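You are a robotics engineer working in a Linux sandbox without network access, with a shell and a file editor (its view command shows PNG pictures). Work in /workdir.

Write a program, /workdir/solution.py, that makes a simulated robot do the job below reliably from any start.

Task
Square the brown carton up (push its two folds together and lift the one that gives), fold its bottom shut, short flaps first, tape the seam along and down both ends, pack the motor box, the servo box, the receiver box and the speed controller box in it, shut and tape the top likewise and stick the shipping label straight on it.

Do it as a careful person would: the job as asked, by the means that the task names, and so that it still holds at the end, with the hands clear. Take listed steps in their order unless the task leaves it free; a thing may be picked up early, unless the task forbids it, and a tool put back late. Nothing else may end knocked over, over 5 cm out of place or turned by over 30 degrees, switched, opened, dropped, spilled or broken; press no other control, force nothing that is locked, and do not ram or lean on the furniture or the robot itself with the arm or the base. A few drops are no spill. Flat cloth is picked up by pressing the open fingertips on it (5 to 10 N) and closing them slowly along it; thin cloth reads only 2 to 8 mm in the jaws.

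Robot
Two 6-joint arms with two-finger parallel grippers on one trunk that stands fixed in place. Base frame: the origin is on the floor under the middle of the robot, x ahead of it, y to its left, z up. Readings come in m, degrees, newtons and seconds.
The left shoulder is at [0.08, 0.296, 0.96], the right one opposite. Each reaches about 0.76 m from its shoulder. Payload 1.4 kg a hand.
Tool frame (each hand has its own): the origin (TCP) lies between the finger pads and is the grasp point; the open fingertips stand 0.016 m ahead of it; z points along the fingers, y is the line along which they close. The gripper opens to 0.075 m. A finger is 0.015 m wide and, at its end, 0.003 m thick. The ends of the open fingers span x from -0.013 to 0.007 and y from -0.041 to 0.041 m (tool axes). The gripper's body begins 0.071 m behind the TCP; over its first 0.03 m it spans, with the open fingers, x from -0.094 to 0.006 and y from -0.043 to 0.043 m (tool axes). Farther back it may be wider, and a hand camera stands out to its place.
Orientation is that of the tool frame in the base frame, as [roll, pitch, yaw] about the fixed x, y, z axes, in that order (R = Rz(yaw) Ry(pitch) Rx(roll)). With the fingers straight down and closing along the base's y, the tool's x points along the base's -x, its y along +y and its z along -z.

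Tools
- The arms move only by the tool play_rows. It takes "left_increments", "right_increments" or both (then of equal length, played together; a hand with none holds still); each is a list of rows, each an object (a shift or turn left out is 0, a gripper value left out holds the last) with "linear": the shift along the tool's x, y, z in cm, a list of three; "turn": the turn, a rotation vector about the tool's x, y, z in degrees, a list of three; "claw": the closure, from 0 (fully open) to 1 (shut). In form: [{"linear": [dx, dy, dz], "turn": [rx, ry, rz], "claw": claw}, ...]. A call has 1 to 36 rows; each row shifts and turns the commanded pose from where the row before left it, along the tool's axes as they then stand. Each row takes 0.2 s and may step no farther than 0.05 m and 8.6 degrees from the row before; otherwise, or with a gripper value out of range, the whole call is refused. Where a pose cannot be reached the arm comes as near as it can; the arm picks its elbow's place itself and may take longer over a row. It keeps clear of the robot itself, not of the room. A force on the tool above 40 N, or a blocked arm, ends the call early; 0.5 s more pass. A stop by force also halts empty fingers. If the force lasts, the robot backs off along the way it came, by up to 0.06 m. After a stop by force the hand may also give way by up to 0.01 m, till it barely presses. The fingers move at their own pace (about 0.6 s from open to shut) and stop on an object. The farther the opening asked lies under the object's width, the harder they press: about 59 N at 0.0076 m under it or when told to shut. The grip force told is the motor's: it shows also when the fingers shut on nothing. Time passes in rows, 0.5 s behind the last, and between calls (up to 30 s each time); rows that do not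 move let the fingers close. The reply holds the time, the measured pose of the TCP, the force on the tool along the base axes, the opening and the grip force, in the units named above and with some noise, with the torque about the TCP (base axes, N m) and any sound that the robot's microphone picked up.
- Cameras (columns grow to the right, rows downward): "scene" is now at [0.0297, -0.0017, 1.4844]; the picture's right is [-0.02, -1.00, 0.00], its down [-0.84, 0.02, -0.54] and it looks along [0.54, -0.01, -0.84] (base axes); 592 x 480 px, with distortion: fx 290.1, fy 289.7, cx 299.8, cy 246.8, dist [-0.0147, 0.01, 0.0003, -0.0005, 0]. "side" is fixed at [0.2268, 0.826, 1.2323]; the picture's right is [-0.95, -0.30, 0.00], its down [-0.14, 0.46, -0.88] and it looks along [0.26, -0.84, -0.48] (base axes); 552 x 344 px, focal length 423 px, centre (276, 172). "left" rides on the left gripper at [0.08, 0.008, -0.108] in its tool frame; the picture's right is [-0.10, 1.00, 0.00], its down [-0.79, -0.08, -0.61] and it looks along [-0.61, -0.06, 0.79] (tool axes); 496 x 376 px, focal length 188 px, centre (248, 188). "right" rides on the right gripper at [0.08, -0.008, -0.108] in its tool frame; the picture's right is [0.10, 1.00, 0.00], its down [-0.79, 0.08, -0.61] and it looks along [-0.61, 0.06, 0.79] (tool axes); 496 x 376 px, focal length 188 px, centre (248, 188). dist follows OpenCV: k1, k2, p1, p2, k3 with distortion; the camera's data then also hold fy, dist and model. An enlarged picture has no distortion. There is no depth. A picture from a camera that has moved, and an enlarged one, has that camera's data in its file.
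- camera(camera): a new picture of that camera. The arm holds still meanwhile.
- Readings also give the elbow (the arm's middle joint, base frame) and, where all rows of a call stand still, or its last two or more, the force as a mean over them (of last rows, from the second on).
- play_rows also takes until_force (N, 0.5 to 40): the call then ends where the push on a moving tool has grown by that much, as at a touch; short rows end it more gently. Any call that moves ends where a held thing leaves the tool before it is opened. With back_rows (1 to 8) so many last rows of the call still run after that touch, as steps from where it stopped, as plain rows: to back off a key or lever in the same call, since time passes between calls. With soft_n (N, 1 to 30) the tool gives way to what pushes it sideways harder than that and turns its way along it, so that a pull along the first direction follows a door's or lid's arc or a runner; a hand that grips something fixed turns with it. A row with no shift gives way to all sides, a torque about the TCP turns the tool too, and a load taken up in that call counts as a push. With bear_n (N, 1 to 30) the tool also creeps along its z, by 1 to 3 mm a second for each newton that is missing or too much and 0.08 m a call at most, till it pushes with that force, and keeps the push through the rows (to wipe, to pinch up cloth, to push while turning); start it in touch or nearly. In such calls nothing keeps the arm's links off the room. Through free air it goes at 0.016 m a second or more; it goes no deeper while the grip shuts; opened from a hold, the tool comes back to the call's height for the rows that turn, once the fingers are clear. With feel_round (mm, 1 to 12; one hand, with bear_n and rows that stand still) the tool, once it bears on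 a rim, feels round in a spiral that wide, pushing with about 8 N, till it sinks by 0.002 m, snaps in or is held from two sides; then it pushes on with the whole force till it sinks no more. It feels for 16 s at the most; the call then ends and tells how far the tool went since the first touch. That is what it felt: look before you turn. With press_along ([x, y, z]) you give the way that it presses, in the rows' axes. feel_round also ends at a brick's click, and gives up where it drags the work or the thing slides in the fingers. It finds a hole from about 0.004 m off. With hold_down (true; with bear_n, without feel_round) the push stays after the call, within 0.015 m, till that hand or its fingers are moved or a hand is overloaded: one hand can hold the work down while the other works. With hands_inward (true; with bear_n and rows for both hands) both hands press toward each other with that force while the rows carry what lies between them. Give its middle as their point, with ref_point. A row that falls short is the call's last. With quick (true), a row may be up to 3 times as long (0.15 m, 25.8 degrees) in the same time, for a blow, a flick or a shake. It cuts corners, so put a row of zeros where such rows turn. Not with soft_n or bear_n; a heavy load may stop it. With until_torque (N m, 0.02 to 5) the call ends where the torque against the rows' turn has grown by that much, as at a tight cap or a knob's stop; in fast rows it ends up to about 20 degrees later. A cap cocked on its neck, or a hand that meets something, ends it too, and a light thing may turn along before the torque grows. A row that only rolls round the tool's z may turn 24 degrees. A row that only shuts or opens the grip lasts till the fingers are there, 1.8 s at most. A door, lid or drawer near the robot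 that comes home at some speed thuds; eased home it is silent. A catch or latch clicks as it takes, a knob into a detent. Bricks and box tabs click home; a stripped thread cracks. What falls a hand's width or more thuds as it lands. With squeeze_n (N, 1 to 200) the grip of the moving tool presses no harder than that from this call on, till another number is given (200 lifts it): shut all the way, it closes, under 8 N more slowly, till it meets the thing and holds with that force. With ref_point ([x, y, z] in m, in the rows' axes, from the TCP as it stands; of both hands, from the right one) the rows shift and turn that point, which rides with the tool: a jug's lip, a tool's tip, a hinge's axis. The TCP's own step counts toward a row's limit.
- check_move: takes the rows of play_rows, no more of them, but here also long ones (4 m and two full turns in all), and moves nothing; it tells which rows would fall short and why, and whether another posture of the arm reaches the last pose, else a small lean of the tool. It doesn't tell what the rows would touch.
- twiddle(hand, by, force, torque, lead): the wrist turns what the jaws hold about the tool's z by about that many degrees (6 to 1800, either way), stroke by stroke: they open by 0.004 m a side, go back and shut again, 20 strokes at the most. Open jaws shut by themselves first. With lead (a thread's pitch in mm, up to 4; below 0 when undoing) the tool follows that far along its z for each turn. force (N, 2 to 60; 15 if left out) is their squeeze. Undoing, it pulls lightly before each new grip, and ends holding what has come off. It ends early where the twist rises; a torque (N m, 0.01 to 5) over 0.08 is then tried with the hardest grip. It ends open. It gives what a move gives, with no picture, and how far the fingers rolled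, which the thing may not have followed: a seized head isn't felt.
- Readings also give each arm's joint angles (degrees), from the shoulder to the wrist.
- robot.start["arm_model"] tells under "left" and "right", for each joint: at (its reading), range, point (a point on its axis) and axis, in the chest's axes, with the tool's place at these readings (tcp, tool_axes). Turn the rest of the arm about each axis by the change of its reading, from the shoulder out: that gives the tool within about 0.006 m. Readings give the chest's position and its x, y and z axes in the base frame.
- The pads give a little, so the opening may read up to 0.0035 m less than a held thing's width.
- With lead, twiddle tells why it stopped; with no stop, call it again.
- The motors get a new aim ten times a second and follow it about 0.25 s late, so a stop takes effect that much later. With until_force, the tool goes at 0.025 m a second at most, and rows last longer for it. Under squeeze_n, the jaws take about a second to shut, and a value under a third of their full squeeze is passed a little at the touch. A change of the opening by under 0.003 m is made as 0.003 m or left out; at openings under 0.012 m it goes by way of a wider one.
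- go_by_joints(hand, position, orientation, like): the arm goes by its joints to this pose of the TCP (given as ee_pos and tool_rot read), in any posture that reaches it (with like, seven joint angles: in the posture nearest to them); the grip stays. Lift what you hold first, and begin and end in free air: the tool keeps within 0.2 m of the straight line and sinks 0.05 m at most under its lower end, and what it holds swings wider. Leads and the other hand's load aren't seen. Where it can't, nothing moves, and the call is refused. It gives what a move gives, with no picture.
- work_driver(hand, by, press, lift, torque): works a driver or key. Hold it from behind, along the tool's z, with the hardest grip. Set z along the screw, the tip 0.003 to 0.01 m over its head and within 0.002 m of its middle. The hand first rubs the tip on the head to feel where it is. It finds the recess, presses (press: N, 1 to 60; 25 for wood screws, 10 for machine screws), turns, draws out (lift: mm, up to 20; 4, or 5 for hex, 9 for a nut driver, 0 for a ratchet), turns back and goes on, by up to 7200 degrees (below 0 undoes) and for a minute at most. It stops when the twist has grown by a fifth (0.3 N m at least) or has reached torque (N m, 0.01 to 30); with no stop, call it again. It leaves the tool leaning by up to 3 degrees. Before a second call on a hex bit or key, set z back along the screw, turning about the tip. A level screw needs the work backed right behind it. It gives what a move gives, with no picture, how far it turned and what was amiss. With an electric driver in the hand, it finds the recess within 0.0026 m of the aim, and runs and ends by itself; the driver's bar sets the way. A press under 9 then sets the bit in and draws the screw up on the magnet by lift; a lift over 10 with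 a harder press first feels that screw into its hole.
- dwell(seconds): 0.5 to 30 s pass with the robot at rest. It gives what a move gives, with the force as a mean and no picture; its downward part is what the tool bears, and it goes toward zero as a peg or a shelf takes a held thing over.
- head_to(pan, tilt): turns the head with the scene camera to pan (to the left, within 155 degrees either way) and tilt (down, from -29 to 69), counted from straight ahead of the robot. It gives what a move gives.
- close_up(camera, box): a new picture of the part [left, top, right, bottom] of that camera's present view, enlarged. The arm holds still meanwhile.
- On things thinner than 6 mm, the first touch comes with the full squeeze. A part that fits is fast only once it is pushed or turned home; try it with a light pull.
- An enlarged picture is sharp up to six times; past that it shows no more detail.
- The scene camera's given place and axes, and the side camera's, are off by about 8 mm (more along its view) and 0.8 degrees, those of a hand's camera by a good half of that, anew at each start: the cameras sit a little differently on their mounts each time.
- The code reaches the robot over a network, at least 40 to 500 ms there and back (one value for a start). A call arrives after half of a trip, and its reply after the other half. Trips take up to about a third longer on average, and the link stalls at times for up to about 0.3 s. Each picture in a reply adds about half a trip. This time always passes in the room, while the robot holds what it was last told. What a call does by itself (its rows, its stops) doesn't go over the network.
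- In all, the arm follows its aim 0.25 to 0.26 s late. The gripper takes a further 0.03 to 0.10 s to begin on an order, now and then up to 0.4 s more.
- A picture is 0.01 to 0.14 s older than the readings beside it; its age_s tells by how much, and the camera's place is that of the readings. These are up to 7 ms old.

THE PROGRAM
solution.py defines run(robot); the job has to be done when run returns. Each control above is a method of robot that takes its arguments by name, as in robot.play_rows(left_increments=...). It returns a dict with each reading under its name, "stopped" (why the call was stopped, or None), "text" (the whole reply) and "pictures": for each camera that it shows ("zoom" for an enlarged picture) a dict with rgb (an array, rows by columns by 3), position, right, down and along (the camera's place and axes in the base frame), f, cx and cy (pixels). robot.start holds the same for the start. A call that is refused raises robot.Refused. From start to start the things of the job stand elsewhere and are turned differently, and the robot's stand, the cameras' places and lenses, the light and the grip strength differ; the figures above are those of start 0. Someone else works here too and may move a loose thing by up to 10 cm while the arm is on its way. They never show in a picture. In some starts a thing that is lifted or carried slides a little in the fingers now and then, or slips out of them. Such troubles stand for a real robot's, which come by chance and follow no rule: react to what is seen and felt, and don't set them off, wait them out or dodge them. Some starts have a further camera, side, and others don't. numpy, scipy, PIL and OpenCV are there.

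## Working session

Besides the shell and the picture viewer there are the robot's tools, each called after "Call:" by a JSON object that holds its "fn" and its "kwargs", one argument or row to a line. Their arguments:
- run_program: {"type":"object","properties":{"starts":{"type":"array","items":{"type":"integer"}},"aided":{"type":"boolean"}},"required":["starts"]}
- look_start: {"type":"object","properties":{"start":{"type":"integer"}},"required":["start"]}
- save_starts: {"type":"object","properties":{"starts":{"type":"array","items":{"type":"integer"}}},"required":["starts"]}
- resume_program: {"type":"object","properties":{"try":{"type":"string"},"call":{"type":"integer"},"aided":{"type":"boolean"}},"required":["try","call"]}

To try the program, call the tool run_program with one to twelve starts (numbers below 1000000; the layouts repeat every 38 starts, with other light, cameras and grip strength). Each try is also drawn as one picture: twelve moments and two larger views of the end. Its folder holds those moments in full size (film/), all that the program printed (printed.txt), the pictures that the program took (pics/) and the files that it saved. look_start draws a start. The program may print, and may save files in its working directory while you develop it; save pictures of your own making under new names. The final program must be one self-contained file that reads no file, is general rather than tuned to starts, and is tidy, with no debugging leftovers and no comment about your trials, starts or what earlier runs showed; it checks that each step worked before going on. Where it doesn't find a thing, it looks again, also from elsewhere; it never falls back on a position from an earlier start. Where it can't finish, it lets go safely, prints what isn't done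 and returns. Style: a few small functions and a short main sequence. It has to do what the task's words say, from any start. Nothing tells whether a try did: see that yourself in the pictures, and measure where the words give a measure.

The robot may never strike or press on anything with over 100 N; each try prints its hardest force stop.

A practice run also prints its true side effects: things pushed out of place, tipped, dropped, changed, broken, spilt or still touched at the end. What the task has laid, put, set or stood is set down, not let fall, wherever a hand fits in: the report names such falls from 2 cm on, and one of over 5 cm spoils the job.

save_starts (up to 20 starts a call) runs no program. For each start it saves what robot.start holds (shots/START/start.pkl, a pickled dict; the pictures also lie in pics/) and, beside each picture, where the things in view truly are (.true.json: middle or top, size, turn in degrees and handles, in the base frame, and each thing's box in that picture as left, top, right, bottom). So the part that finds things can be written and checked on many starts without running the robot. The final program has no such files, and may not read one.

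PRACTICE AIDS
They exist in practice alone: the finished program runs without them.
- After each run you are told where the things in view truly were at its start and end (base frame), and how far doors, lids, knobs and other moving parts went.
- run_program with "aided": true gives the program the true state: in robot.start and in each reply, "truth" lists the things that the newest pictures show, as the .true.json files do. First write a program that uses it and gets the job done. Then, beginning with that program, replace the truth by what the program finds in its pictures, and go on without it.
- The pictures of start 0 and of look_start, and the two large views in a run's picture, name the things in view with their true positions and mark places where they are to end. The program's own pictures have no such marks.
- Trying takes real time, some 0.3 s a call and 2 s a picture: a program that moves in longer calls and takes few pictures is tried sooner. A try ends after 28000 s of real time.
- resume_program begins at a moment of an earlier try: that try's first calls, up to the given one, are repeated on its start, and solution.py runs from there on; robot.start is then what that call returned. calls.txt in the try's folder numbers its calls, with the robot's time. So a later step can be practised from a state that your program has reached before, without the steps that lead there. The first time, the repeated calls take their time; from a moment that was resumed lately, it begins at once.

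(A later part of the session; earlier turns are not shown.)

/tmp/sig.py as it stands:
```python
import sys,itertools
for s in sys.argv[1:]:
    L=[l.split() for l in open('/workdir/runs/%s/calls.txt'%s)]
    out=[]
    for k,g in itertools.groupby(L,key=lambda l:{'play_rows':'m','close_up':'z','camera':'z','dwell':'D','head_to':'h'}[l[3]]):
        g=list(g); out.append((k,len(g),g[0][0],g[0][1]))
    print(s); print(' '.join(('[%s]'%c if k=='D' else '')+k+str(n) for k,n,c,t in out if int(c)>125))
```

Call:
{"fn": "run_program", "kwargs": {
  "starts": [147,117,122,125,129,134,138,140,142,144,148,149]
}}

```text
start 147: the program ran to its end; ended at 1731 s after 711 calls; force stops 0; side effects: none; picture: runs/136_start147/film.png
truly, at the start (base frame, m): brown carton middle [0.525, 0.235, 0.722], turned -90.0 degrees; motor box middle [0.389, -0.21, 0.739], turned -178.0 degrees; brown carton inside top [0.48, 0.235, 0.798], turned -90.0 degrees; servo box middle [0.558, -0.118, 0.735], turned -70.0 degrees; receiver box middle [0.409, -0.285, 0.732], turned 15.0 degrees; speed controller box middle [0.642, -0.234, 0.734], turned -103.0 degrees; shipping label middle [0.66, 0.43, 0.795], turned -90.0 degrees; hexacopter third motor middle [0.562, -0.669, 1.048], turned to -0.0 degrees (shut 0.0, open 360.0); brown carton left bottom flap middle [0.44, 0.265, 0.728], turned to 0.0 degrees (shut 90.0, open 0.0); brown carton front bottom flap middle [0.436, 0.235, 0.722], turned to 0.0 degrees (shut 90.0, open 0.0); brown carton back bottom flap middle [0.436, 0.085, 0.731], turned to 0.0 degrees (shut 90.0, open 0.0); brown carton left wall middle [0.525, 0.265, 0.728], turned to 2.0 degrees (shut 90.0, open 0.0); brown carton right bottom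 flap middle [0.44, 0.055, 0.724], turned to -0.0 degrees (shut 90.0, open 0.0); brown carton back wall middle [0.525, 0.085, 0.731], turned to 178.0 degrees (shut 90.0, open 0.0); brown carton right wall middle [0.525, 0.055, 0.724], turned to 2.0 degrees (shut 90.0, open 0.0); brown carton left top flap middle [0.61, 0.265, 0.728], turned to 0.0 degrees (shut 90.0, open 0.0)
truly, at the end (base frame, m): brown carton middle [0.488, 0.013, 0.772], turned -142.0 degrees; motor box middle [0.443, 0.041, 0.745], turned -142.0 degrees; brown carton inside top [0.44, 0.074, 0.728], turned -142.0 degrees; servo box middle [0.506, 0.085, 0.742], turned 38.0 degrees; receiver box middle [0.38, 0.07, 0.739], turned 40.0 degrees; speed controller box middle [0.461, 0.126, 0.741], turned -143.0 degrees; shipping label middle [0.422, 0.084, 0.825], turned -52.0 degrees
truly, parts that move: hexacopter third motor turns from 0 (shut) to 360 (open) degrees: -0 at the start, -0 to -0 on the way, -0 at the end; brown carton left bottom flap turns from 90 (shut) to 0 (open) degrees: 0 at the start, 0 to 144.2 on the way, 89.7 at the end; brown carton front bottom flap turns from 90 (shut) to 0 (open) degrees: 0 at the start, 0 to 90.3 on the way, 90 at the end; brown carton back bottom flap turns from 90 (shut) to 0 (open) degrees: 0 at the start, -1.7 to 90.3 on the way, 90 at the end; brown carton left wall turns from 90 (shut) to 0 (open) degrees: 2 at the start, 2 to 135 on the way, 90.8 at the end; brown carton right bottom flap turns from 90 (shut) to 0 (open) degrees: -0 at the start, -0.6 to 143.6 on the way, 89.7 at the end; brown carton back wall turns from 90 (shut) to 0 (open) degrees: 178 at the start, 45 to 178 on the way, 89.2 at the end; brown carton right wall turns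 from 90 (shut) to 0 (open) degrees: 2 at the start, 2 to 92.5 on the way, 90.8 at the end
The carton is packed, taped and labelled.

start 117: the program ran to its end; ended at 1785 s after 739 calls; force stops 0; side effects: none; picture: runs/136_start117/film.png
truly, at the start (base frame, m): brown carton middle [0.387, 0.126, 0.722], turned -92.0 degrees; motor box middle [0.471, -0.307, 0.739], turned 123.0 degrees; brown carton inside top [0.342, 0.127, 0.798], turned -92.0 degrees; servo box middle [0.343, -0.164, 0.735], turned 8.0 degrees; receiver box middle [0.608, -0.124, 0.732], turned 57.0 degrees; speed controller box middle [0.339, -0.407, 0.734], turned -52.0 degrees; shipping label middle [0.576, 0.314, 0.795], turned -93.0 degrees; brown carton left wall middle [0.388, 0.156, 0.728], turned to 2.0 degrees (shut 90.0, open 0.0); brown carton left bottom flap middle [0.303, 0.159, 0.728], turned to 0.0 degrees (shut 90.0, open 0.0); brown carton left top flap middle [0.473, 0.153, 0.728], turned to 0.0 degrees (shut 90.0, open 0.0); brown carton front bottom flap middle [0.298, 0.129, 0.722], turned to 0.0 degrees (shut 90.0, open 0.0); brown carton front top flap middle [0.476, 0.122, 0.722], turned to 0.0 degrees (shut 90.0, open 0.0); brown carton back bottom flap middle [0.292, -0.021, 0.731], turned to 0.0 degrees (shut 90.0, open 0.0); brown carton back wall middle [0.381, -0.024, 0.731], turned to 178.0 degrees (shut 90.0, open 0.0); label feeder middle [0.602, 0.312, 0.757], turned -93.0 degrees; brown carton back top flap middle [0.47, -0.027, 0.731], turned to 0.0 degrees (shut 90.0, open 0.0)
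truly, at the end (base frame, m): brown carton middle [0.473, 0.025, 0.772], turned -144.0 degrees; motor box middle [0.43, 0.051, 0.745], turned -143.0 degrees; brown carton inside top [0.428, 0.087, 0.728], turned -144.0 degrees; servo box middle [0.493, 0.096, 0.742], turned 37.0 degrees; receiver box middle [0.368, 0.082, 0.739], turned 39.0 degrees; speed controller box middle [0.447, 0.138, 0.741], turned 38.0 degrees; shipping label middle [0.408, 0.1, 0.825], turned -53.0 degrees; hexacopter third motor middle [0.462, -0.769, 1.048], turned to -0.0 degrees (shut 0.0, open 360.0)
truly, parts that move: brown carton left wall turns from 90 (shut) to 0 (open) degrees: 2 at the start, 2 to 135 on the way, 89.5 at the end; brown carton left bottom flap turns from 90 (shut) to 0 (open) degrees: 0 at the start, -0.5 to 144.5 on the way, 89.7 at the end; brown carton left top flap turns from 90 (shut) to 0 (open) degrees: 0 at the start, -101.8 to 135.3 on the way, 90 at the end; brown carton front bottom flap turns from 90 (shut) to 0 (open) degrees: 0 at the start, 0 to 90.4 on the way, 90 at the end; brown carton front top flap turns from 90 (shut) to 0 (open) degrees: 0 at the start, -18.5 to 90.3 on the way, 90.2 at the end; brown carton back bottom flap turns from 90 (shut) to 0 (open) degrees: 0 at the start, -1 to 90.3 on the way, 90 at the end; brown carton back wall turns from 90 (shut) to 0 (open) degrees: 178 at the start, 45 to 178 on the way, 90.5 at the end; brown carton back top flap turns from 90 (shut) to 0 (open) degrees: 0 at the start, -32.4 to 90.3 on the way, 90.3 at the end
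Once more, since the motor box is not in the fingers.
The carton is packed, taped and labelled.

start 122: the program ran to its end; ended at 2261 s after 877 calls; force stops 3, the hardest at 43 N; side effects: none; picture: runs/136_start122/film.png
truly, at the start (base frame, m): motor box middle [0.388, -0.332, 0.739], turned 112.0 degrees; brown carton inside top [0.421, 0.1, 0.798], turned -74.0 degrees; servo box middle [0.34, -0.089, 0.735], turned 87.0 degrees; receiver box middle [0.351, -0.216, 0.732], turned -48.0 degrees; speed controller box middle [0.587, -0.183, 0.734], turned 1.0 degrees; shipping label middle [0.543, 0.324, 0.795], turned -90.0 degrees; brown carton left bottom flap middle [0.374, 0.118, 0.728], turned to 0.0 degrees (shut 90.0, open 0.0); brown carton left wall middle [0.456, 0.141, 0.728], turned to 2.0 degrees (shut 90.0, open 0.0); brown carton front bottom flap middle [0.379, 0.088, 0.722], turned to 0.0 degrees (shut 90.0, open 0.0); brown carton left top flap middle [0.537, 0.165, 0.728], turned to 0.0 degrees (shut 90.0, open 0.0); brown carton front top flap middle [0.549, 0.137, 0.722], turned to 0.0 degrees (shut 90.0, open 0.0); brown carton back bottom flap middle [0.42, -0.056, 0.731], turned to 0.0 degrees (shut 90.0, open 0.0); label feeder middle [0.569, 0.324, 0.757], turned -90.0 degrees; brown carton back wall middle [0.506, -0.032, 0.731], turned to 178.0 degrees (shut 90.0, open 0.0); brown carton right bottom flap middle [0.432, -0.084, 0.724], turned to -0.0 degrees (shut 90.0, open 0.0); brown carton right wall middle [0.514, -0.061, 0.724], turned to 2.0 degrees (shut 90.0, open 0.0)
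truly, at the end (base frame, m): motor box middle [0.43, 0.045, 0.745], turned -143.0 degrees; brown carton inside top [0.425, 0.08, 0.728], turned -143.0 degrees; servo box middle [0.494, 0.083, 0.742], turned 34.0 degrees; receiver box middle [0.37, 0.08, 0.739], turned -143.0 degrees; speed controller box middle [0.448, 0.134, 0.741], turned 36.0 degrees; shipping label middle [0.543, 0.324, 0.795], turned -90.0 degrees; hexacopter third motor middle [0.462, -0.769, 1.048], turned to -0.0 degrees (shut 0.0, open 360.0)
truly, parts that move: brown carton left bottom flap turns from 90 (shut) to 0 (open) degrees: 0 at the start, 0 to 146.6 on the way, 89.7 at the end; brown carton left wall turns from 90 (shut) to 0 (open) degrees: 2 at the start, 2 to 135 on the way, 90.5 at the end; brown carton front bottom flap turns from 90 (shut) to 0 (open) degrees: 0 at the start, -1.5 to 90.4 on the way, 90 at the end; brown carton left top flap turns from 90 (shut) to 0 (open) degrees: 0 at the start, -110.4 to 143.2 on the way, 90 at the end; brown carton front top flap turns from 90 (shut) to 0 (open) degrees: 0 at the start, -22.1 to 90.3 on the way, 90.3 at the end; brown carton back bottom flap turns from 90 (shut) to 0 (open) degrees: 0 at the start, -1.4 to 90.4 on the way, 90 at the end; brown carton back wall turns from 90 (shut) to 0 (open) degrees: 178 at the start, 45 to 178 on the way, 89.5 at the end; brown carton right bottom flap turns from 90 (shut) to 0 (open) degrees: -0 at the start, -0 to 144.1 on the way, 89.7 at the end
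Once more, since the receiver box is not in the fingers.
Once more, since the servo box lies badly in the fingers.
Once more, since the left arm was stopped on its way.
Once more, since a hand was stopped.
Once more, since a hand was stopped.
Once more, since a hand was stopped.
Once more, since a hand was stopped.
Once more, since the tape gun does not come to its place.
Once more, since a hand was stopped.
Once more, since a hand was stopped.
Once more, since a hand was stopped.
Once more, since a hand was stopped.
Once more, since the tape gun does not come to its place.
Once more, since a hand was stopped.
Once more, since a hand was stopped.
Once more, since a hand was stopped.
Once more, since a hand was stopped.
Once more, since the tape gun does not come to its place.
Stopped, since the tape does not hold. Not done: shut and tape the top; stick the label on.
Once more, since a hand was stopped.
Once more, since a hand was stopped.
Once more, since a hand was stopped.
Once more, since a hand was stopped.
Not tidied up, since the tape gun does not come to its place.

start 125: the program ran to its end; ended at 1602 s after 681 calls; force stops 0; side effects: none; picture: runs/136_start125/film.png
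truly, at the start (base frame, m): motor box middle [0.382, -0.251, 0.739], turned -87.0 degrees; brown carton inside top [0.44, 0.182, 0.798], turned -83.0 degrees; servo box middle [0.362, -0.129, 0.735], turned 178.0 degrees; receiver box middle [0.524, -0.249, 0.732], turned -92.0 degrees; speed controller box middle [0.617, -0.122, 0.734], turned 84.0 degrees; shipping label middle [0.546, 0.378, 0.795], turned -92.0 degrees; brown carton left bottom flap middle [0.396, 0.207, 0.728], turned to 0.0 degrees (shut 90.0, open 0.0); brown carton right bottom flap middle [0.42, -0.002, 0.724], turned to -0.0 degrees (shut 90.0, open 0.0); brown carton front bottom flap middle [0.396, 0.176, 0.722], turned to 0.0 degrees (shut 90.0, open 0.0); brown carton back bottom flap middle [0.413, 0.028, 0.731], turned to 0.0 degrees (shut 90.0, open 0.0); brown carton left wall middle [0.48, 0.217, 0.728], turned to 2.0 degrees (shut 90.0, open 0.0); brown carton right wall middle [0.504, 0.008, 0.724], turned to 2.0 degrees (shut 90.0, open 0.0); brown carton back wall middle [0.501, 0.038, 0.731], turned to 178.0 degrees (shut 90.0, open 0.0); brown carton left top flap middle [0.565, 0.226, 0.728], turned to 0.0 degrees (shut 90.0, open 0.0); brown carton front top flap middle [0.572, 0.197, 0.722], turned to 0.0 degrees (shut 90.0, open 0.0); label feeder middle [0.572, 0.378, 0.757], turned -92.0 degrees
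truly, at the end (base frame, m): brown carton middle [0.481, 0.018, 0.772], turned -150.0 degrees; motor box middle [0.445, 0.053, 0.745], turned -151.0 degrees; brown carton inside top [0.442, 0.084, 0.728], turned -150.0 degrees; servo box middle [0.511, 0.087, 0.742], turned -151.0 degrees; receiver box middle [0.384, 0.087, 0.739], turned -150.0 degrees; speed controller box middle [0.472, 0.136, 0.741], turned 33.0 degrees; shipping label middle [0.422, 0.099, 0.826], turned -60.0 degrees; hexacopter third motor middle [0.462, -0.719, 1.048], turned to -0.0 degrees (shut 0.0, open 360.0)
truly, parts that move: brown carton left bottom flap turns from 90 (shut) to 0 (open) degrees: 0 at the start, 0 to 144.1 on the way, 89.7 at the end; brown carton right bottom flap turns from 90 (shut) to 0 (open) degrees: -0 at the start, -0 to 140.3 on the way, 89.7 at the end; brown carton front bottom flap turns from 90 (shut) to 0 (open) degrees: 0 at the start, -1.8 to 90.3 on the way, 90 at the end; brown carton back bottom flap turns from 90 (shut) to 0 (open) degrees: 0 at the start, -1.5 to 90.4 on the way, 90 at the end; brown carton left wall turns from 90 (shut) to 0 (open) degrees: 2 at the start, 2 to 135 on the way, 90.1 at the end; brown carton right wall turns from 90 (shut) to 0 (open) degrees: 2 at the start, 2 to 135 on the way, 90.1 at the end; brown carton back wall turns from 90 (shut) to 0 (open) degrees: 178 at the start, 45 to 178 on the way, 89.9 at the end; brown carton left top flap turns from 90 (shut) to 0 (open) degrees: 0 at the start, -108.2 to 139.1 on the way, 90 at the end
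The carton is packed, taped and labelled.

start 129: the program ran to its end; ended at 1889 s after 649 calls; force stops 0; side effects: none; picture: runs/136_start129/film.png
truly, at the start (base frame, m): brown carton middle [0.373, 0.127, 0.722], turned -94.0 degrees; motor box middle [0.569, -0.27, 0.739], turned -101.0 degrees; brown carton inside top [0.328, 0.13, 0.798], turned -94.0 degrees; servo box middle [0.447, -0.374, 0.735], turned 75.0 degrees; receiver box middle [0.429, -0.224, 0.732], turned 34.0 degrees; speed controller box middle [0.54, -0.132, 0.734], turned -75.0 degrees; shipping label middle [0.555, 0.377, 0.795], turned -91.0 degrees; brown carton back wall middle [0.364, -0.022, 0.731], turned to 178.0 degrees (shut 90.0, open 0.0); brown carton right bottom flap middle [0.277, -0.047, 0.724], turned to -0.0 degrees (shut 90.0, open 0.0); brown carton back top flap middle [0.452, -0.028, 0.731], turned to 0.0 degrees (shut 90.0, open 0.0); brown carton back bottom flap middle [0.275, -0.017, 0.731], turned to 0.0 degrees (shut 90.0, open 0.0); brown carton left bottom flap middle [0.29, 0.162, 0.728], turned to 0.0 degrees (shut 90.0, open 0.0); brown carton front bottom flap middle [0.284, 0.133, 0.722], turned to 0.0 degrees (shut 90.0, open 0.0); brown carton left wall middle [0.375, 0.157, 0.728], turned to 2.0 degrees (shut 90.0, open 0.0); brown carton left top flap middle [0.46, 0.152, 0.728], turned to 0.0 degrees (shut 90.0, open 0.0); brown carton front top flap middle [0.462, 0.122, 0.722], turned to 0.0 degrees (shut 90.0, open 0.0)
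truly, at the end (base frame, m): brown carton middle [0.489, 0.023, 0.772], turned -141.0 degrees; motor box middle [0.448, 0.049, 0.745], turned 39.0 degrees; brown carton inside top [0.441, 0.083, 0.728], turned -141.0 degrees; servo box middle [0.508, 0.095, 0.742], turned -142.0 degrees; receiver box middle [0.383, 0.078, 0.739], turned 40.0 degrees; speed controller box middle [0.462, 0.137, 0.741], turned 41.0 degrees; shipping label middle [0.424, 0.094, 0.825], turned -52.0 degrees; hexacopter third motor middle [0.462, -0.719, 1.048], turned to -0.0 degrees (shut 0.0, open 360.0)
truly, parts that move: brown carton back wall turns from 90 (shut) to 0 (open) degrees: 178 at the start, 45 to 178 on the way, 89.7 at the end; brown carton right bottom flap turns from 90 (shut) to 0 (open) degrees: -0 at the start, -0.8 to 143.5 on the way, 89.7 at the end; brown carton back top flap turns from 90 (shut) to 0 (open) degrees: 0 at the start, -31.6 to 90.3 on the way, 90.3 at the end; brown carton back bottom flap turns from 90 (shut) to 0 (open) degrees: 0 at the start, -0.9 to 90.3 on the way, 90 at the end; brown carton left bottom flap turns from 90 (shut) to 0 (open) degrees: 0 at the start, 0 to 145.2 on the way, 89.7 at the end; brown carton front bottom flap turns from 90 (shut) to 0 (open) degrees: 0 at the start, 0 to 90.3 on the way, 90 at the end; brown carton left wall turns from 90 (shut) to 0 (open) degrees: 2 at the start, 2 to 135 on the way, 90.3 at the end; brown carton left top flap turns from 90 (shut) to 0 (open) degrees: 0 at the start, -106.5 to 138.9 on the way, 90 at the end
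The carton is packed, taped and labelled.

start 134: the program ran to its end; ended at 1994 s after 766 calls; force stops 0; side effects: none; picture: runs/136_start134/film.png
truly, at the start (base frame, m): brown carton middle [0.411, 0.139, 0.722], turned -104.0 degrees; motor box middle [0.352, -0.34, 0.739], turned 156.0 degrees; brown carton inside top [0.368, 0.15, 0.798], turned -104.0 degrees; servo box middle [0.319, -0.19, 0.735], turned -159.0 degrees; receiver box middle [0.582, -0.322, 0.732], turned -143.0 degrees; speed controller box middle [0.448, -0.204, 0.734], turned -46.0 degrees; shipping label middle [0.554, 0.314, 0.795], turned -94.0 degrees; brown carton back wall middle [0.374, -0.006, 0.731], turned to 178.0 degrees (shut 90.0, open 0.0); brown carton back bottom flap middle [0.288, 0.015, 0.731], turned to 0.0 degrees (shut 90.0, open 0.0); brown carton left bottom flap middle [0.336, 0.189, 0.728], turned to 0.0 degrees (shut 90.0, open 0.0); brown carton front bottom flap middle [0.325, 0.161, 0.722], turned to 0.0 degrees (shut 90.0, open 0.0); brown carton back top flap middle [0.461, -0.028, 0.731], turned to 0.0 degrees (shut 90.0, open 0.0); brown carton left wall middle [0.418, 0.168, 0.728], turned to 2.0 degrees (shut 90.0, open 0.0); brown carton left top flap middle [0.501, 0.147, 0.728], turned to 0.0 degrees (shut 90.0, open 0.0); brown carton front top flap middle [0.497, 0.117, 0.722], turned to 0.0 degrees (shut 90.0, open 0.0); label feeder middle [0.58, 0.313, 0.757], turned -94.0 degrees
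truly, at the end (base frame, m): brown carton middle [0.485, 0.032, 0.772], turned -144.0 degrees; motor box middle [0.442, 0.053, 0.745], turned -143.0 degrees; brown carton inside top [0.44, 0.094, 0.728], turned -144.0 degrees; servo box middle [0.501, 0.102, 0.742], turned -145.0 degrees; receiver box middle [0.38, 0.087, 0.739], turned -146.0 degrees; speed controller box middle [0.457, 0.145, 0.741], turned 35.0 degrees; shipping label middle [0.414, 0.107, 0.825], turned -52.0 degrees; hexacopter third motor middle [0.462, -0.769, 1.048], turned to -0.0 degrees (shut 0.0, open 360.0)
truly, parts that move: brown carton back wall turns from 90 (shut) to 0 (open) degrees: 178 at the start, 45 to 178 on the way, 91.1 at the end; brown carton back bottom flap turns from 90 (shut) to 0 (open) degrees: 0 at the start, -1.5 to 90.3 on the way, 90 at the end; brown carton left bottom flap turns from 90 (shut) to 0 (open) degrees: 0 at the start, 0 to 144.7 on the way, 89.7 at the end; brown carton front bottom flap turns from 90 (shut) to 0 (open) degrees: 0 at the start, -1.4 to 90.3 on the way, 90 at the end; brown carton back top flap turns from 90 (shut) to 0 (open) degrees: 0 at the start, -34 to 90.4 on the way, 90.3 at the end; brown carton left wall turns from 90 (shut) to 0 (open) degrees: 2 at the start, 2 to 135.1 on the way, 88.9 at the end; brown carton left top flap turns from 90 (shut) to 0 (open) degrees: 0 at the start, -114 to 143.5 on the way, 90 at the end; brown carton front top flap turns from 90 (shut) to 0 (open) degrees: 0 at the start, -22 to 90.3 on the way, 90.2 at the end
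The carton is packed, taped and labelled.

start 138: the program ran to its end; ended at 1874 s after 748 calls; force stops 0; side effects: none; picture: runs/136_start138/film.png
truly, at the start (base frame, m): brown carton middle [0.498, 0.236, 0.722], turned -90.0 degrees; motor box middle [0.606, -0.063, 0.739], turned 174.0 degrees; brown carton inside top [0.453, 0.236, 0.798], turned -90.0 degrees; servo box middle [0.377, -0.086, 0.735], turned 115.0 degrees; receiver box middle [0.411, -0.266, 0.732], turned -114.0 degrees; speed controller box middle [0.489, -0.096, 0.734], turned 121.0 degrees; shipping label middle [0.554, 0.423, 0.795], turned -92.0 degrees; brown carton left bottom flap middle [0.413, 0.266, 0.728], turned to 0.0 degrees (shut 90.0, open 0.0); brown carton front bottom flap middle [0.409, 0.236, 0.722], turned to 0.0 degrees (shut 90.0, open 0.0); brown carton back bottom flap middle [0.409, 0.086, 0.731], turned to 0.0 degrees (shut 90.0, open 0.0); brown carton left wall middle [0.498, 0.266, 0.728], turned to 2.0 degrees (shut 90.0, open 0.0); brown carton right bottom flap middle [0.413, 0.056, 0.724], turned to -0.0 degrees (shut 90.0, open 0.0); brown carton back wall middle [0.498, 0.086, 0.731], turned to 178.0 degrees (shut 90.0, open 0.0); brown carton right wall middle [0.498, 0.056, 0.724], turned to 2.0 degrees (shut 90.0, open 0.0); brown carton left top flap middle [0.583, 0.267, 0.728], turned to 0.0 degrees (shut 90.0, open 0.0); brown carton front top flap middle [0.587, 0.236, 0.722], turned to 0.0 degrees (shut 90.0, open 0.0)
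truly, at the end (base frame, m): brown carton middle [0.49, 0.016, 0.772], turned -142.0 degrees; motor box middle [0.449, 0.038, 0.745], turned -142.0 degrees; brown carton inside top [0.443, 0.076, 0.728], turned -142.0 degrees; servo box middle [0.511, 0.086, 0.742], turned -144.0 degrees; receiver box middle [0.384, 0.069, 0.739], turned 37.0 degrees; speed controller box middle [0.463, 0.129, 0.741], turned -141.0 degrees; shipping label middle [0.425, 0.09, 0.825], turned -53.0 degrees
truly, parts that move: brown carton left bottom flap turns from 90 (shut) to 0 (open) degrees: 0 at the start, 0 to 145.5 on the way, 89.7 at the end; brown carton front bottom flap turns from 90 (shut) to 0 (open) degrees: 0 at the start, -1.4 to 90.4 on the way, 90 at the end; brown carton back bottom flap turns from 90 (shut) to 0 (open) degrees: 0 at the start, -1.5 to 90.3 on the way, 90 at the end; brown carton left wall turns from 90 (shut) to 0 (open) degrees: 2 at the start, 2 to 135 on the way, 90.4 at the end; brown carton right bottom flap turns from 90 (shut) to 0 (open) degrees: -0 at the start, -0.1 to 147 on the way, 89.7 at the end; brown carton back wall turns from 90 (shut) to 0 (open) degrees: 178 at the start, 45 to 178 on the way, 89.6 at the end; brown carton right wall turns from 90 (shut) to 0 (open) degrees: 2 at the start, 2 to 135 on the way, 90.4 at the end; brown carton left top flap turns from 90 (shut) to 0 (open) degrees: 0 at the start, -112 to 142.9 on the way, 90 at the end
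Once more, since a hand was stopped.
Once more, since the fold has not given.
Once more, since the fold has not given.
The carton is packed, taped and labelled.

start 140: the program ran to its end; ended at 1216 s after 516 calls; force stops 0; side effects: spares servo was dropped, not set down; servo box was let fall 15 cm into its place; picture: runs/136_start140/film.png
truly, at the start (base frame, m): brown carton middle [0.475, 0.135, 0.722], turned -90.0 degrees; motor box middle [0.353, -0.333, 0.739], turned -39.0 degrees; brown carton inside top [0.43, 0.135, 0.798], turned -90.0 degrees; servo box middle [0.39, -0.21, 0.735], turned -2.0 degrees; receiver box middle [0.561, -0.325, 0.732], turned 55.0 degrees; speed controller box middle [0.566, -0.197, 0.734], turned -109.0 degrees; shipping label middle [0.61, 0.33, 0.795], turned -90.0 degrees; red tape gun middle [0.509, 0.484, 0.749], turned 10.0 degrees; hexacopter third motor middle [0.512, -0.769, 1.048], turned to -0.0 degrees (shut 0.0, open 360.0); label feeder middle [0.636, 0.33, 0.757], turned -90.0 degrees; brown carton left bottom flap middle [0.39, 0.165, 0.728], turned to 0.0 degrees (shut 90.0, open 0.0); brown carton left wall middle [0.475, 0.165, 0.728], turned to 2.0 degrees (shut 90.0, open 0.0)
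truly, at the end (base frame, m): brown carton middle [0.459, -0.001, 0.772], turned -90.0 degrees; motor box middle [0.353, -0.333, 0.739], turned -39.0 degrees; brown carton inside top [0.382, 0.0, 0.728], turned -90.0 degrees; servo box middle [0.522, -0.389, 0.742], turned -14.0 degrees; receiver box middle [0.561, -0.325, 0.732], turned 55.0 degrees; speed controller box middle [0.352, 0.052, 0.741], turned 90.0 degrees; shipping label middle [0.61, 0.33, 0.795], turned -90.0 degrees
truly, parts that move: hexacopter third motor turns from 0 (shut) to 360 (open) degrees: -0 at the start, -0 to -0 on the way, -0 at the end; brown carton left bottom flap turns from 90 (shut) to 0 (open) degrees: 0 at the start, 0 to 145.1 on the way, 89.9 at the end; brown carton left wall turns from 90 (shut) to 0 (open) degrees: 2 at the start, 2 to 135 on the way, 91.3 at the end; brown carton front bottom flap turns from 90 (shut) to 0 (open) degrees: 0 at the start, -1.5 to 90.3 on the way, 90.2 at the end; brown carton left top flap turns from 90 (shut) to 0 (open) degrees: 0 at the start, -107 to 0 on the way, -60.6 at the end; brown carton front top flap turns from 90 (shut) to 0 (open) degrees: 0 at the start, -22.1 to 3.3 on the way, -9.2 at the end; brown carton back wall turns from 90 (shut) to 0 (open) degrees: 178 at the start, 45 to 178 on the way, 88.7 at the end; brown carton back bottom flap turns from 90 (shut) to 0 (open) degrees: 0 at the start, -1.5 to 90.3 on the way, 90 at the end
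Once more, since a hand was stopped.
Once more, since the servo box is not in the fingers.
Once more, since the right arm was stopped on its way.
Once more, since the servo box is not to be seen.
Stopped, since the servo box does not get into the carton. Not done: pack the four boxes; shut and tape the top; stick the label on.

start 142: the program ran to its end; ended at 1946 s after 682 calls; force stops 0; side effects: none; picture: runs/136_start142/film.png
truly, at the start (base frame, m): motor box middle [0.341, -0.356, 0.739], turned 95.0 degrees; brown carton inside top [0.445, 0.166, 0.798], turned -126.0 degrees; servo box middle [0.345, -0.267, 0.735], turned -131.0 degrees; receiver box middle [0.602, -0.096, 0.732], turned -131.0 degrees; speed controller box middle [0.311, -0.125, 0.734], turned 24.0 degrees; shipping label middle [0.56, 0.33, 0.795], turned -90.0 degrees; brown carton back bottom flap middle [0.321, 0.071, 0.731], turned to 0.0 degrees (shut 90.0, open 0.0); brown carton right wall middle [0.376, -0.006, 0.724], turned to 2.0 degrees (shut 90.0, open 0.0); brown carton back wall middle [0.393, 0.019, 0.731], turned to 178.0 degrees (shut 90.0, open 0.0); brown carton right bottom flap middle [0.307, 0.044, 0.724], turned to -0.0 degrees (shut 90.0, open 0.0); brown carton right top flap middle [0.444, -0.056, 0.724], turned to -0.0 degrees (shut 90.0, open 0.0); brown carton front bottom flap middle [0.409, 0.192, 0.722], turned to 0.0 degrees (shut 90.0, open 0.0); brown carton left bottom flap middle [0.43, 0.214, 0.728], turned to 0.0 degrees (shut 90.0, open 0.0); brown carton back top flap middle [0.465, -0.033, 0.731], turned to 0.0 degrees (shut 90.0, open 0.0); brown carton left wall middle [0.499, 0.165, 0.728], turned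 to 2.0 degrees (shut 90.0, open 0.0); brown carton front top flap middle [0.553, 0.088, 0.722], turned to 0.0 degrees (shut 90.0, open 0.0)
truly, at the end (base frame, m): brown carton middle [0.485, 0.015, 0.772], turned -147.0 degrees; motor box middle [0.446, 0.044, 0.745], turned -147.0 degrees; brown carton inside top [0.442, 0.079, 0.728], turned -147.0 degrees; servo box middle [0.512, 0.086, 0.742], turned -146.0 degrees; receiver box middle [0.388, 0.081, 0.739], turned -147.0 degrees; speed controller box middle [0.469, 0.132, 0.741], turned 34.0 degrees; shipping label middle [0.42, 0.092, 0.826], turned -56.0 degrees; hexacopter third motor middle [0.462, -0.769, 1.048], turned to -0.0 degrees (shut 0.0, open 360.0)
truly, parts that move: brown carton back bottom flap turns from 90 (shut) to 0 (open) degrees: 0 at the start, -0.3 to 90.3 on the way, 90 at the end; brown carton right wall turns from 90 (shut) to 0 (open) degrees: 2 at the start, 2 to 92.4 on the way, 90.3 at the end; brown carton back wall turns from 90 (shut) to 0 (open) degrees: 178 at the start, 45 to 178 on the way, 89.7 at the end; brown carton right bottom flap turns from 90 (shut) to 0 (open) degrees: -0 at the start, -0 to 142.3 on the way, 89.7 at the end; brown carton right top flap turns from 90 (shut) to 0 (open) degrees: -0 at the start, -105.5 to 135.9 on the way, 90 at the end; brown carton front bottom flap turns from 90 (shut) to 0 (open) degrees: 0 at the start, 0 to 90.3 on the way, 90 at the end; brown carton left bottom flap turns from 90 (shut) to 0 (open) degrees: 0 at the start, -0.1 to 145.1 on the way, 89.7 at the end; brown carton back top flap turns from 90 (shut) to 0 (open) degrees: 0 at the start, -30.6 to 90.3 on the way, 90.3 at the end
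The carton is packed, taped and labelled.

start 144: the program ran to its end; ended at 1733 s after 711 calls; force stops 0; side effects: none; picture: runs/136_start144/film.png
truly, at the start (base frame, m): brown carton middle [0.498, 0.152, 0.722], turned -107.0 degrees; motor box middle [0.531, -0.249, 0.739], turned -13.0 degrees; brown carton inside top [0.456, 0.165, 0.798], turned -107.0 degrees; servo box middle [0.391, -0.252, 0.735], turned -148.0 degrees; receiver box middle [0.54, -0.375, 0.732], turned 127.0 degrees; speed controller box middle [0.491, -0.159, 0.734], turned -15.0 degrees; shipping label middle [0.605, 0.372, 0.795], turned -102.0 degrees; hexacopter third motor middle [0.512, -0.719, 1.048], turned to -0.0 degrees (shut 0.0, open 360.0); near folding arm middle [0.566, -0.742, 1.194], turned to -0.0 degrees (shut 0.0, open 74.0); brown carton left bottom flap middle [0.426, 0.206, 0.728], turned to 0.0 degrees (shut 90.0, open 0.0); red tape gun middle [0.552, 0.577, 0.749], turned 21.0 degrees; brown carton front bottom flap middle [0.413, 0.178, 0.722], turned to 0.0 degrees (shut 90.0, open 0.0)
truly, at the end (base frame, m): brown carton middle [0.47, 0.018, 0.772], turned -148.0 degrees; motor box middle [0.433, 0.05, 0.745], turned 32.0 degrees; brown carton inside top [0.428, 0.083, 0.728], turned -148.0 degrees; servo box middle [0.496, 0.088, 0.742], turned -148.0 degrees; receiver box middle [0.373, 0.084, 0.739], turned -146.0 degrees; speed controller box middle [0.456, 0.136, 0.741], turned 33.0 degrees; shipping label middle [0.416, 0.095, 0.825], turned -59.0 degrees
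truly, parts that move: hexacopter third motor turns from 0 (shut) to 360 (open) degrees: -0 at the start, -0 to -0 on the way, -0 at the end; near folding arm turns from 0 (shut) to 74 (open) degrees: -0 at the start, -0 to -0 on the way, -0 at the end; brown carton left bottom flap turns from 90 (shut) to 0 (open) degrees: 0 at the start, 0 to 147.9 on the way, 89.7 at the end; brown carton front bottom flap turns from 90 (shut) to 0 (open) degrees: 0 at the start, -1.5 to 90.3 on the way, 90 at the end; brown carton left wall turns from 90 (shut) to 0 (open) degrees: 2 at the start, 2 to 135 on the way, 90.9 at the end; brown carton back wall turns from 90 (shut) to 0 (open) degrees: 178 at the start, 45 to 178 on the way, 89.1 at the end; brown carton left top flap turns from 90 (shut) to 0 (open) degrees: 0 at the start, -108.6 to 141.9 on the way, 90 at the end; brown carton front top flap turns from 90 (shut) to 0 (open) degrees: 0 at the start, -21.1 to 90.3 on the way, 90.2 at the end
Once more, since the fold has not given.
Once more, since the fold has not given.
The carton is packed, taped and labelled.

start 148: the program ran to its end; ended at 1826 s after 711 calls; force stops 0; side effects: none; picture: runs/136_start148/film.png
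truly, at the start (base frame, m): brown carton middle [0.362, 0.258, 0.722], turned -71.0 degrees; motor box middle [0.449, -0.288, 0.739], turned 127.0 degrees; brown carton inside top [0.32, 0.244, 0.798], turned -71.0 degrees; servo box middle [0.33, -0.092, 0.735], turned -74.0 degrees; receiver box middle [0.427, -0.077, 0.732], turned 102.0 degrees; speed controller box middle [0.567, -0.067, 0.734], turned 109.0 degrees; shipping label middle [0.52, 0.426, 0.795], turned -91.0 degrees; brown carton left wall middle [0.353, 0.286, 0.728], turned to 2.0 degrees (shut 90.0, open 0.0); brown carton left top flap middle [0.433, 0.313, 0.728], turned to 0.0 degrees (shut 90.0, open 0.0); brown carton front top flap middle [0.446, 0.286, 0.722], turned to 0.0 degrees (shut 90.0, open 0.0); brown carton left bottom flap middle [0.272, 0.259, 0.728], turned to 0.0 degrees (shut 90.0, open 0.0); brown carton front bottom flap middle [0.278, 0.23, 0.722], turned to 0.0 degrees (shut 90.0, open 0.0); label feeder middle [0.546, 0.426, 0.757], turned -91.0 degrees; brown carton back wall middle [0.41, 0.116, 0.731], turned to 178.0 degrees (shut 90.0, open 0.0); brown carton back top flap middle [0.494, 0.144, 0.731], turned to 0.0 degrees (shut 90.0, open 0.0); brown carton back bottom flap middle [0.326, 0.087, 0.731], turned to 0.0 degrees (shut 90.0, open 0.0)
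truly, at the end (base frame, m): brown carton middle [0.486, 0.018, 0.772], turned -142.0 degrees; motor box middle [0.448, 0.047, 0.745], turned -142.0 degrees; brown carton inside top [0.439, 0.079, 0.728], turned -142.0 degrees; servo box middle [0.51, 0.093, 0.742], turned 38.0 degrees; receiver box middle [0.383, 0.075, 0.739], turned 40.0 degrees; speed controller box middle [0.461, 0.133, 0.741], turned 41.0 degrees; shipping label middle [0.42, 0.091, 0.825], turned -51.0 degrees; hexacopter third motor middle [0.462, -0.669, 1.048], turned to -0.0 degrees (shut 0.0, open 360.0)
truly, parts that move: brown carton left wall turns from 90 (shut) to 0 (open) degrees: 2 at the start, 2 to 135 on the way, 90.1 at the end; brown carton left top flap turns from 90 (shut) to 0 (open) degrees: 0 at the start, -107.2 to 138 on the way, 90 at the end; brown carton front top flap turns from 90 (shut) to 0 (open) degrees: 0 at the start, -20.8 to 90.3 on the way, 90 at the end; brown carton left bottom flap turns from 90 (shut) to 0 (open) degrees: 0 at the start, -0.7 to 145.3 on the way, 89.7 at the end; brown carton front bottom flap turns from 90 (shut) to 0 (open) degrees: 0 at the start, 0 to 90.4 on the way, 90 at the end; brown carton back wall turns from 90 (shut) to 0 (open) degrees: 178 at the start, 45 to 178 on the way, 89.9 at the end; brown carton back top flap turns from 90 (shut) to 0 (open) degrees: 0 at the start, -35.3 to 90.3 on the way, 90.3 at the end; brown carton back bottom flap turns from 90 (shut) to 0 (open) degrees: 0 at the start, -1.6 to 90.3 on the way, 90 at the end
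Once more, since the left hand cannot reach [0.44 0.44 0.84].
The carton is packed, taped and labelled.

start 149: the program ran to its end; ended at 1723 s after 696 calls; force stops 0; side effects: none; picture: runs/136_start149/film.png
truly, at the start (base frame, m): brown carton middle [0.475, 0.235, 0.722], turned -90.0 degrees; motor box middle [0.338, -0.217, 0.739], turned 102.0 degrees; brown carton inside top [0.43, 0.235, 0.798], turned -90.0 degrees; servo box middle [0.642, -0.065, 0.735], turned 142.0 degrees; receiver box middle [0.544, -0.205, 0.732], turned -90.0 degrees; speed controller box middle [0.515, -0.11, 0.734], turned 2.0 degrees; shipping label middle [0.61, 0.43, 0.795], turned -90.0 degrees; brown carton left bottom flap middle [0.39, 0.265, 0.728], turned to 0.0 degrees (shut 90.0, open 0.0); brown carton front bottom flap middle [0.386, 0.235, 0.722], turned to 0.0 degrees (shut 90.0, open 0.0); brown carton left wall middle [0.475, 0.265, 0.728], turned to 2.0 degrees (shut 90.0, open 0.0); brown carton back bottom flap middle [0.386, 0.085, 0.731], turned to 0.0 degrees (shut 90.0, open 0.0); hexacopter third motor middle [0.512, -0.669, 1.048], turned to -0.0 degrees (shut 0.0, open 360.0); brown carton right bottom flap middle [0.39, 0.055, 0.724], turned to -0.0 degrees (shut 90.0, open 0.0); brown carton back wall middle [0.475, 0.085, 0.731], turned to 178.0 degrees (shut 90.0, open 0.0); brown carton left top flap middle [0.56, 0.265, 0.728], turned to 0.0 degrees (shut 90.0, open 0.0); brown carton front top flap middle [0.564, 0.235, 0.722], turned to 0.0 degrees (shut 90.0, open 0.0)
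truly, at the end (base frame, m): brown carton middle [0.487, 0.017, 0.772], turned -146.0 degrees; motor box middle [0.449, 0.046, 0.745], turned 34.0 degrees; brown carton inside top [0.444, 0.081, 0.728], turned -146.0 degrees; servo box middle [0.513, 0.09, 0.742], turned -146.0 degrees; receiver box middle [0.389, 0.082, 0.739], turned 35.0 degrees; speed controller box middle [0.472, 0.135, 0.741], turned 34.0 degrees; shipping label middle [0.426, 0.092, 0.825], turned -56.0 degrees; hexacopter third motor middle [0.512, -0.669, 1.048], turned to -0.0 degrees (shut 0.0, open 360.0)
truly, parts that move: brown carton left bottom flap turns from 90 (shut) to 0 (open) degrees: 0 at the start, 0 to 143.8 on the way, 89.7 at the end; brown carton front bottom flap turns from 90 (shut) to 0 (open) degrees: 0 at the start, -1.5 to 90.3 on the way, 90 at the end; brown carton left wall turns from 90 (shut) to 0 (open) degrees: 2 at the start, 2 to 135 on the way, 90.6 at the end; brown carton back bottom flap turns from 90 (shut) to 0 (open) degrees: 0 at the start, -1.5 to 90.3 on the way, 90 at the end; hexacopter third motor turns from 0 (shut) to 360 (open) degrees: -0 at the start, -0 to -0 on the way, -0 at the end; brown carton right bottom flap turns from 90 (shut) to 0 (open) degrees: -0 at the start, -0 to 144.6 on the way, 89.7 at the end; brown carton back wall turns from 90 (shut) to 0 (open) degrees: 178 at the start, 45 to 178 on the way, 89.4 at the end; brown carton left top flap turns from 90 (shut) to 0 (open) degrees: 0 at the start, -104.6 to 140.1 on the way, 90 at the end
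Once more, since the motor box is not in the fingers.
Once more, since the right arm was stopped on its way.
The carton is packed, taped and labelled.
```

```bash
cd /workdir; for d in runs/136_*; do echo $d $(stat -c '%y' $d/pics/$(ls $d/pics | head -1) | cut -c12-19) $(stat -c '%y' $d/film.png | cut -c12-19) $(stat -c '%w' $d | cut -c12-19); done; python3 /tmp/sig.py 136_start122 136_start140; tail -n 42 runs/136_start140/calls.txt | tr '\n' ';'; ls runs/136_start140/pics | grep png | tail -n 42 | tr '\n' ' '
```

```text
runs/136_start117 00:00:00 00:00:00 21:46:40
runs/136_start122 00:00:00 00:00:00 21:46:35
runs/136_start125 00:00:00 00:00:00 21:44:20
runs/136_start129 00:00:00 00:00:00 21:44:22
runs/136_start134 00:00:00 00:00:00 21:45:18
runs/136_start138 00:00:00 00:00:00 21:46:35
runs/136_start140 00:00:00 00:00:00 21:44:15
runs/136_start142 00:00:00 00:00:00 21:45:24
runs/136_start144 00:00:00 00:00:00 21:46:31
runs/136_start147 00:00:00 00:00:00 21:45:24
runs/136_start148 00:00:00 00:00:00 21:45:30
runs/136_start149 00:00:00 00:00:00 21:44:20
136_start122
m2 z2 m5 z1 m6 z8 m1 z2 m7 z8 m1 z2 m5 z1 m6 z5 m2 z1 m3 z3 m2 z1 m12 [216]D1 m2 z2 m1 z1 m7 z4 m2 z1 m3 [240]D1 m3 z4 m1 z1 m11 z3 m2 z1 m5 z2 m2 z1 m4 [281]D1 m4 z9 m1 z1 m5 z1 m3 z1 m13 z1 m23 z6 m2 z1 m5 z2 m1 z1 m5 z1 m3 z1 m13 z1 m22 z2 m1 z2 m1 z1 m2 z1 m6 z2 m2 z1 m5 z4 m2 z1 m1 [442]D1 m3 z2 m3 z1 m1 [453]D1 m4 z1 m2 z2 m2 z2 m1 z2 m5 z1 m6 z1 m1 z2 m5 z1 m1 z1 m6 z2 m1 z2 m3 z3 m1 z2 m5 z1 m8 z2 m1 z3 m1 z2 m5 z1 m1 z1 m7 z2 m1 z2 m1 z3 m1 z2 m5 z1 m2 z1 m6 z2 m1 z2 m2 z3 m1 z2 m5 z1 m2 z1 m6 z2 m2 z2 m2 z1 m3 [619]D1 m4 z3 m2 z1 m5 z1 m2 z1 m4 [643]D1 m4 z9 m1 z1 m5 z1 m3 z1 m19 z7 m2 z1 m5 z2 m1 z1 m5 z1 m3 z1 m8 z7 m1 z1 m5 z2 m1 z1 m5 z2 m1 z1 m5 z2 m1 z1 m3 z5 m1 z1 m5 z2 m1 z1 m5 z2 m1 z1 m5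 z2 m1 z1 m5 z5 m1 z1 m5 z2 m1 z1 m5 z2 m1 z1 m5 z2 m1 z1 m3 z5 m1 z1 m3 z2 m1 z1 m5 z2 m1 z1 m5 z2 m1 z1 m5 z1
136_start140
m1 z2 m5 z1 m6 z8 m1 z2 m5 z1 m6 z5 m2 z1 m3 z3 m2 z1 m12 [198]D1 m2 z2 m2 z1 m7 z4 m2 z1 m3 [223]D1 m3 z4 m1 z1 m11 z3 m2 z1 m5 z1 m2 z1 m4 [263]D1 m4 z9 m1 z1 m5 z1 m3 z1 m12 z1 m23 z2 m1 z2 m1 z1 m2 z1 m6 z2 m2 z1 m5 z5 m2 z1 m1 [360]D1 m3 z2 m3 z1 m1 [371]D1 m4 z1 m2 z2 m2 z3 m1 z2 m5 z1 m1 z1 m6 z2 m1 z2 m2 z2 m1 z2 m13 z2 m1 z2 m1 z2 m7 z2 m2 z2 m1 z2 m5 z1 m8 z2 m2 z13 m1 z1 m2 z1 m2 z1 m2 z1 m3 z2 m2 z2 m1 z1 m11 z1
475 1137.8 s close_up;476 1137.9 s close_up;477 1138.1 s close_up;478 1138.3 s close_up;479 1138.4 s close_up;480 1138.6 s close_up;481 1138.8 s close_up;482 1138.9 s close_up;483 1142.0 s play_rows;484 1142.3 s camera;485 1145.6 s play_rows;486 1150.7 s play_rows;487 1150.8 s camera;488 1155.8 s play_rows;489 1159.1 s play_rows;490 1159.2 s camera;491 1162.4 s play_rows;492 1167.4 s play_rows;493 1167.5 s camera;494 1172.6 s play_rows;495 1180.5 s play_rows;496 1182.7 s play_rows;497 1182.8 s camera;498 1182.9 s close_up;499 1190.8 s play_rows;500 1193.0 s play_rows;501 1193.1 s close_up;502 1193.3 s close_up;503 1196.6 s play_rows;504 1196.7 s camera;505 1197.6 s play_rows;506 1198.4 s play_rows;507 1200.6 s play_rows;508 1201.6 s play_rows;509 1203.4 s play_rows;510 1207.1 s play_rows;511 1207.9 s play_rows;512 1209.1 s play_rows;513 1210.9 s play_rows;514 1212.1 s play_rows;515 1215.5 s play_rows;516 1215.7 s close_up;460_zoom.png 461_zoom.png 463_right.png 464_zoom.png 478_right.png 479_zoom.png 482_zoom.png 483_zoom.png 485_right.png 486_zoom.png 494_right.png 495_zoom.png 498_zoom.png 499_zoom.png 501_right.png 502_zoom.png 508_right.png 518_right.png 519_zoom.png 522_zoom.png 523_zoom.png 524_zoom.png 525_zoom.png 526_zoom.png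 527_zoom.png 528_zoom.png 529_zoom.png 530_zoom.png 531_zoom.png 532_zoom.png 533_zoom.png 534_zoom.png 536_left.png 539_left.png 542_right.png 545_right.png 550_right.png 551_zoom.png 554_zoom.png 555_zoom.png 557_left.png 569_zoom.png 
```

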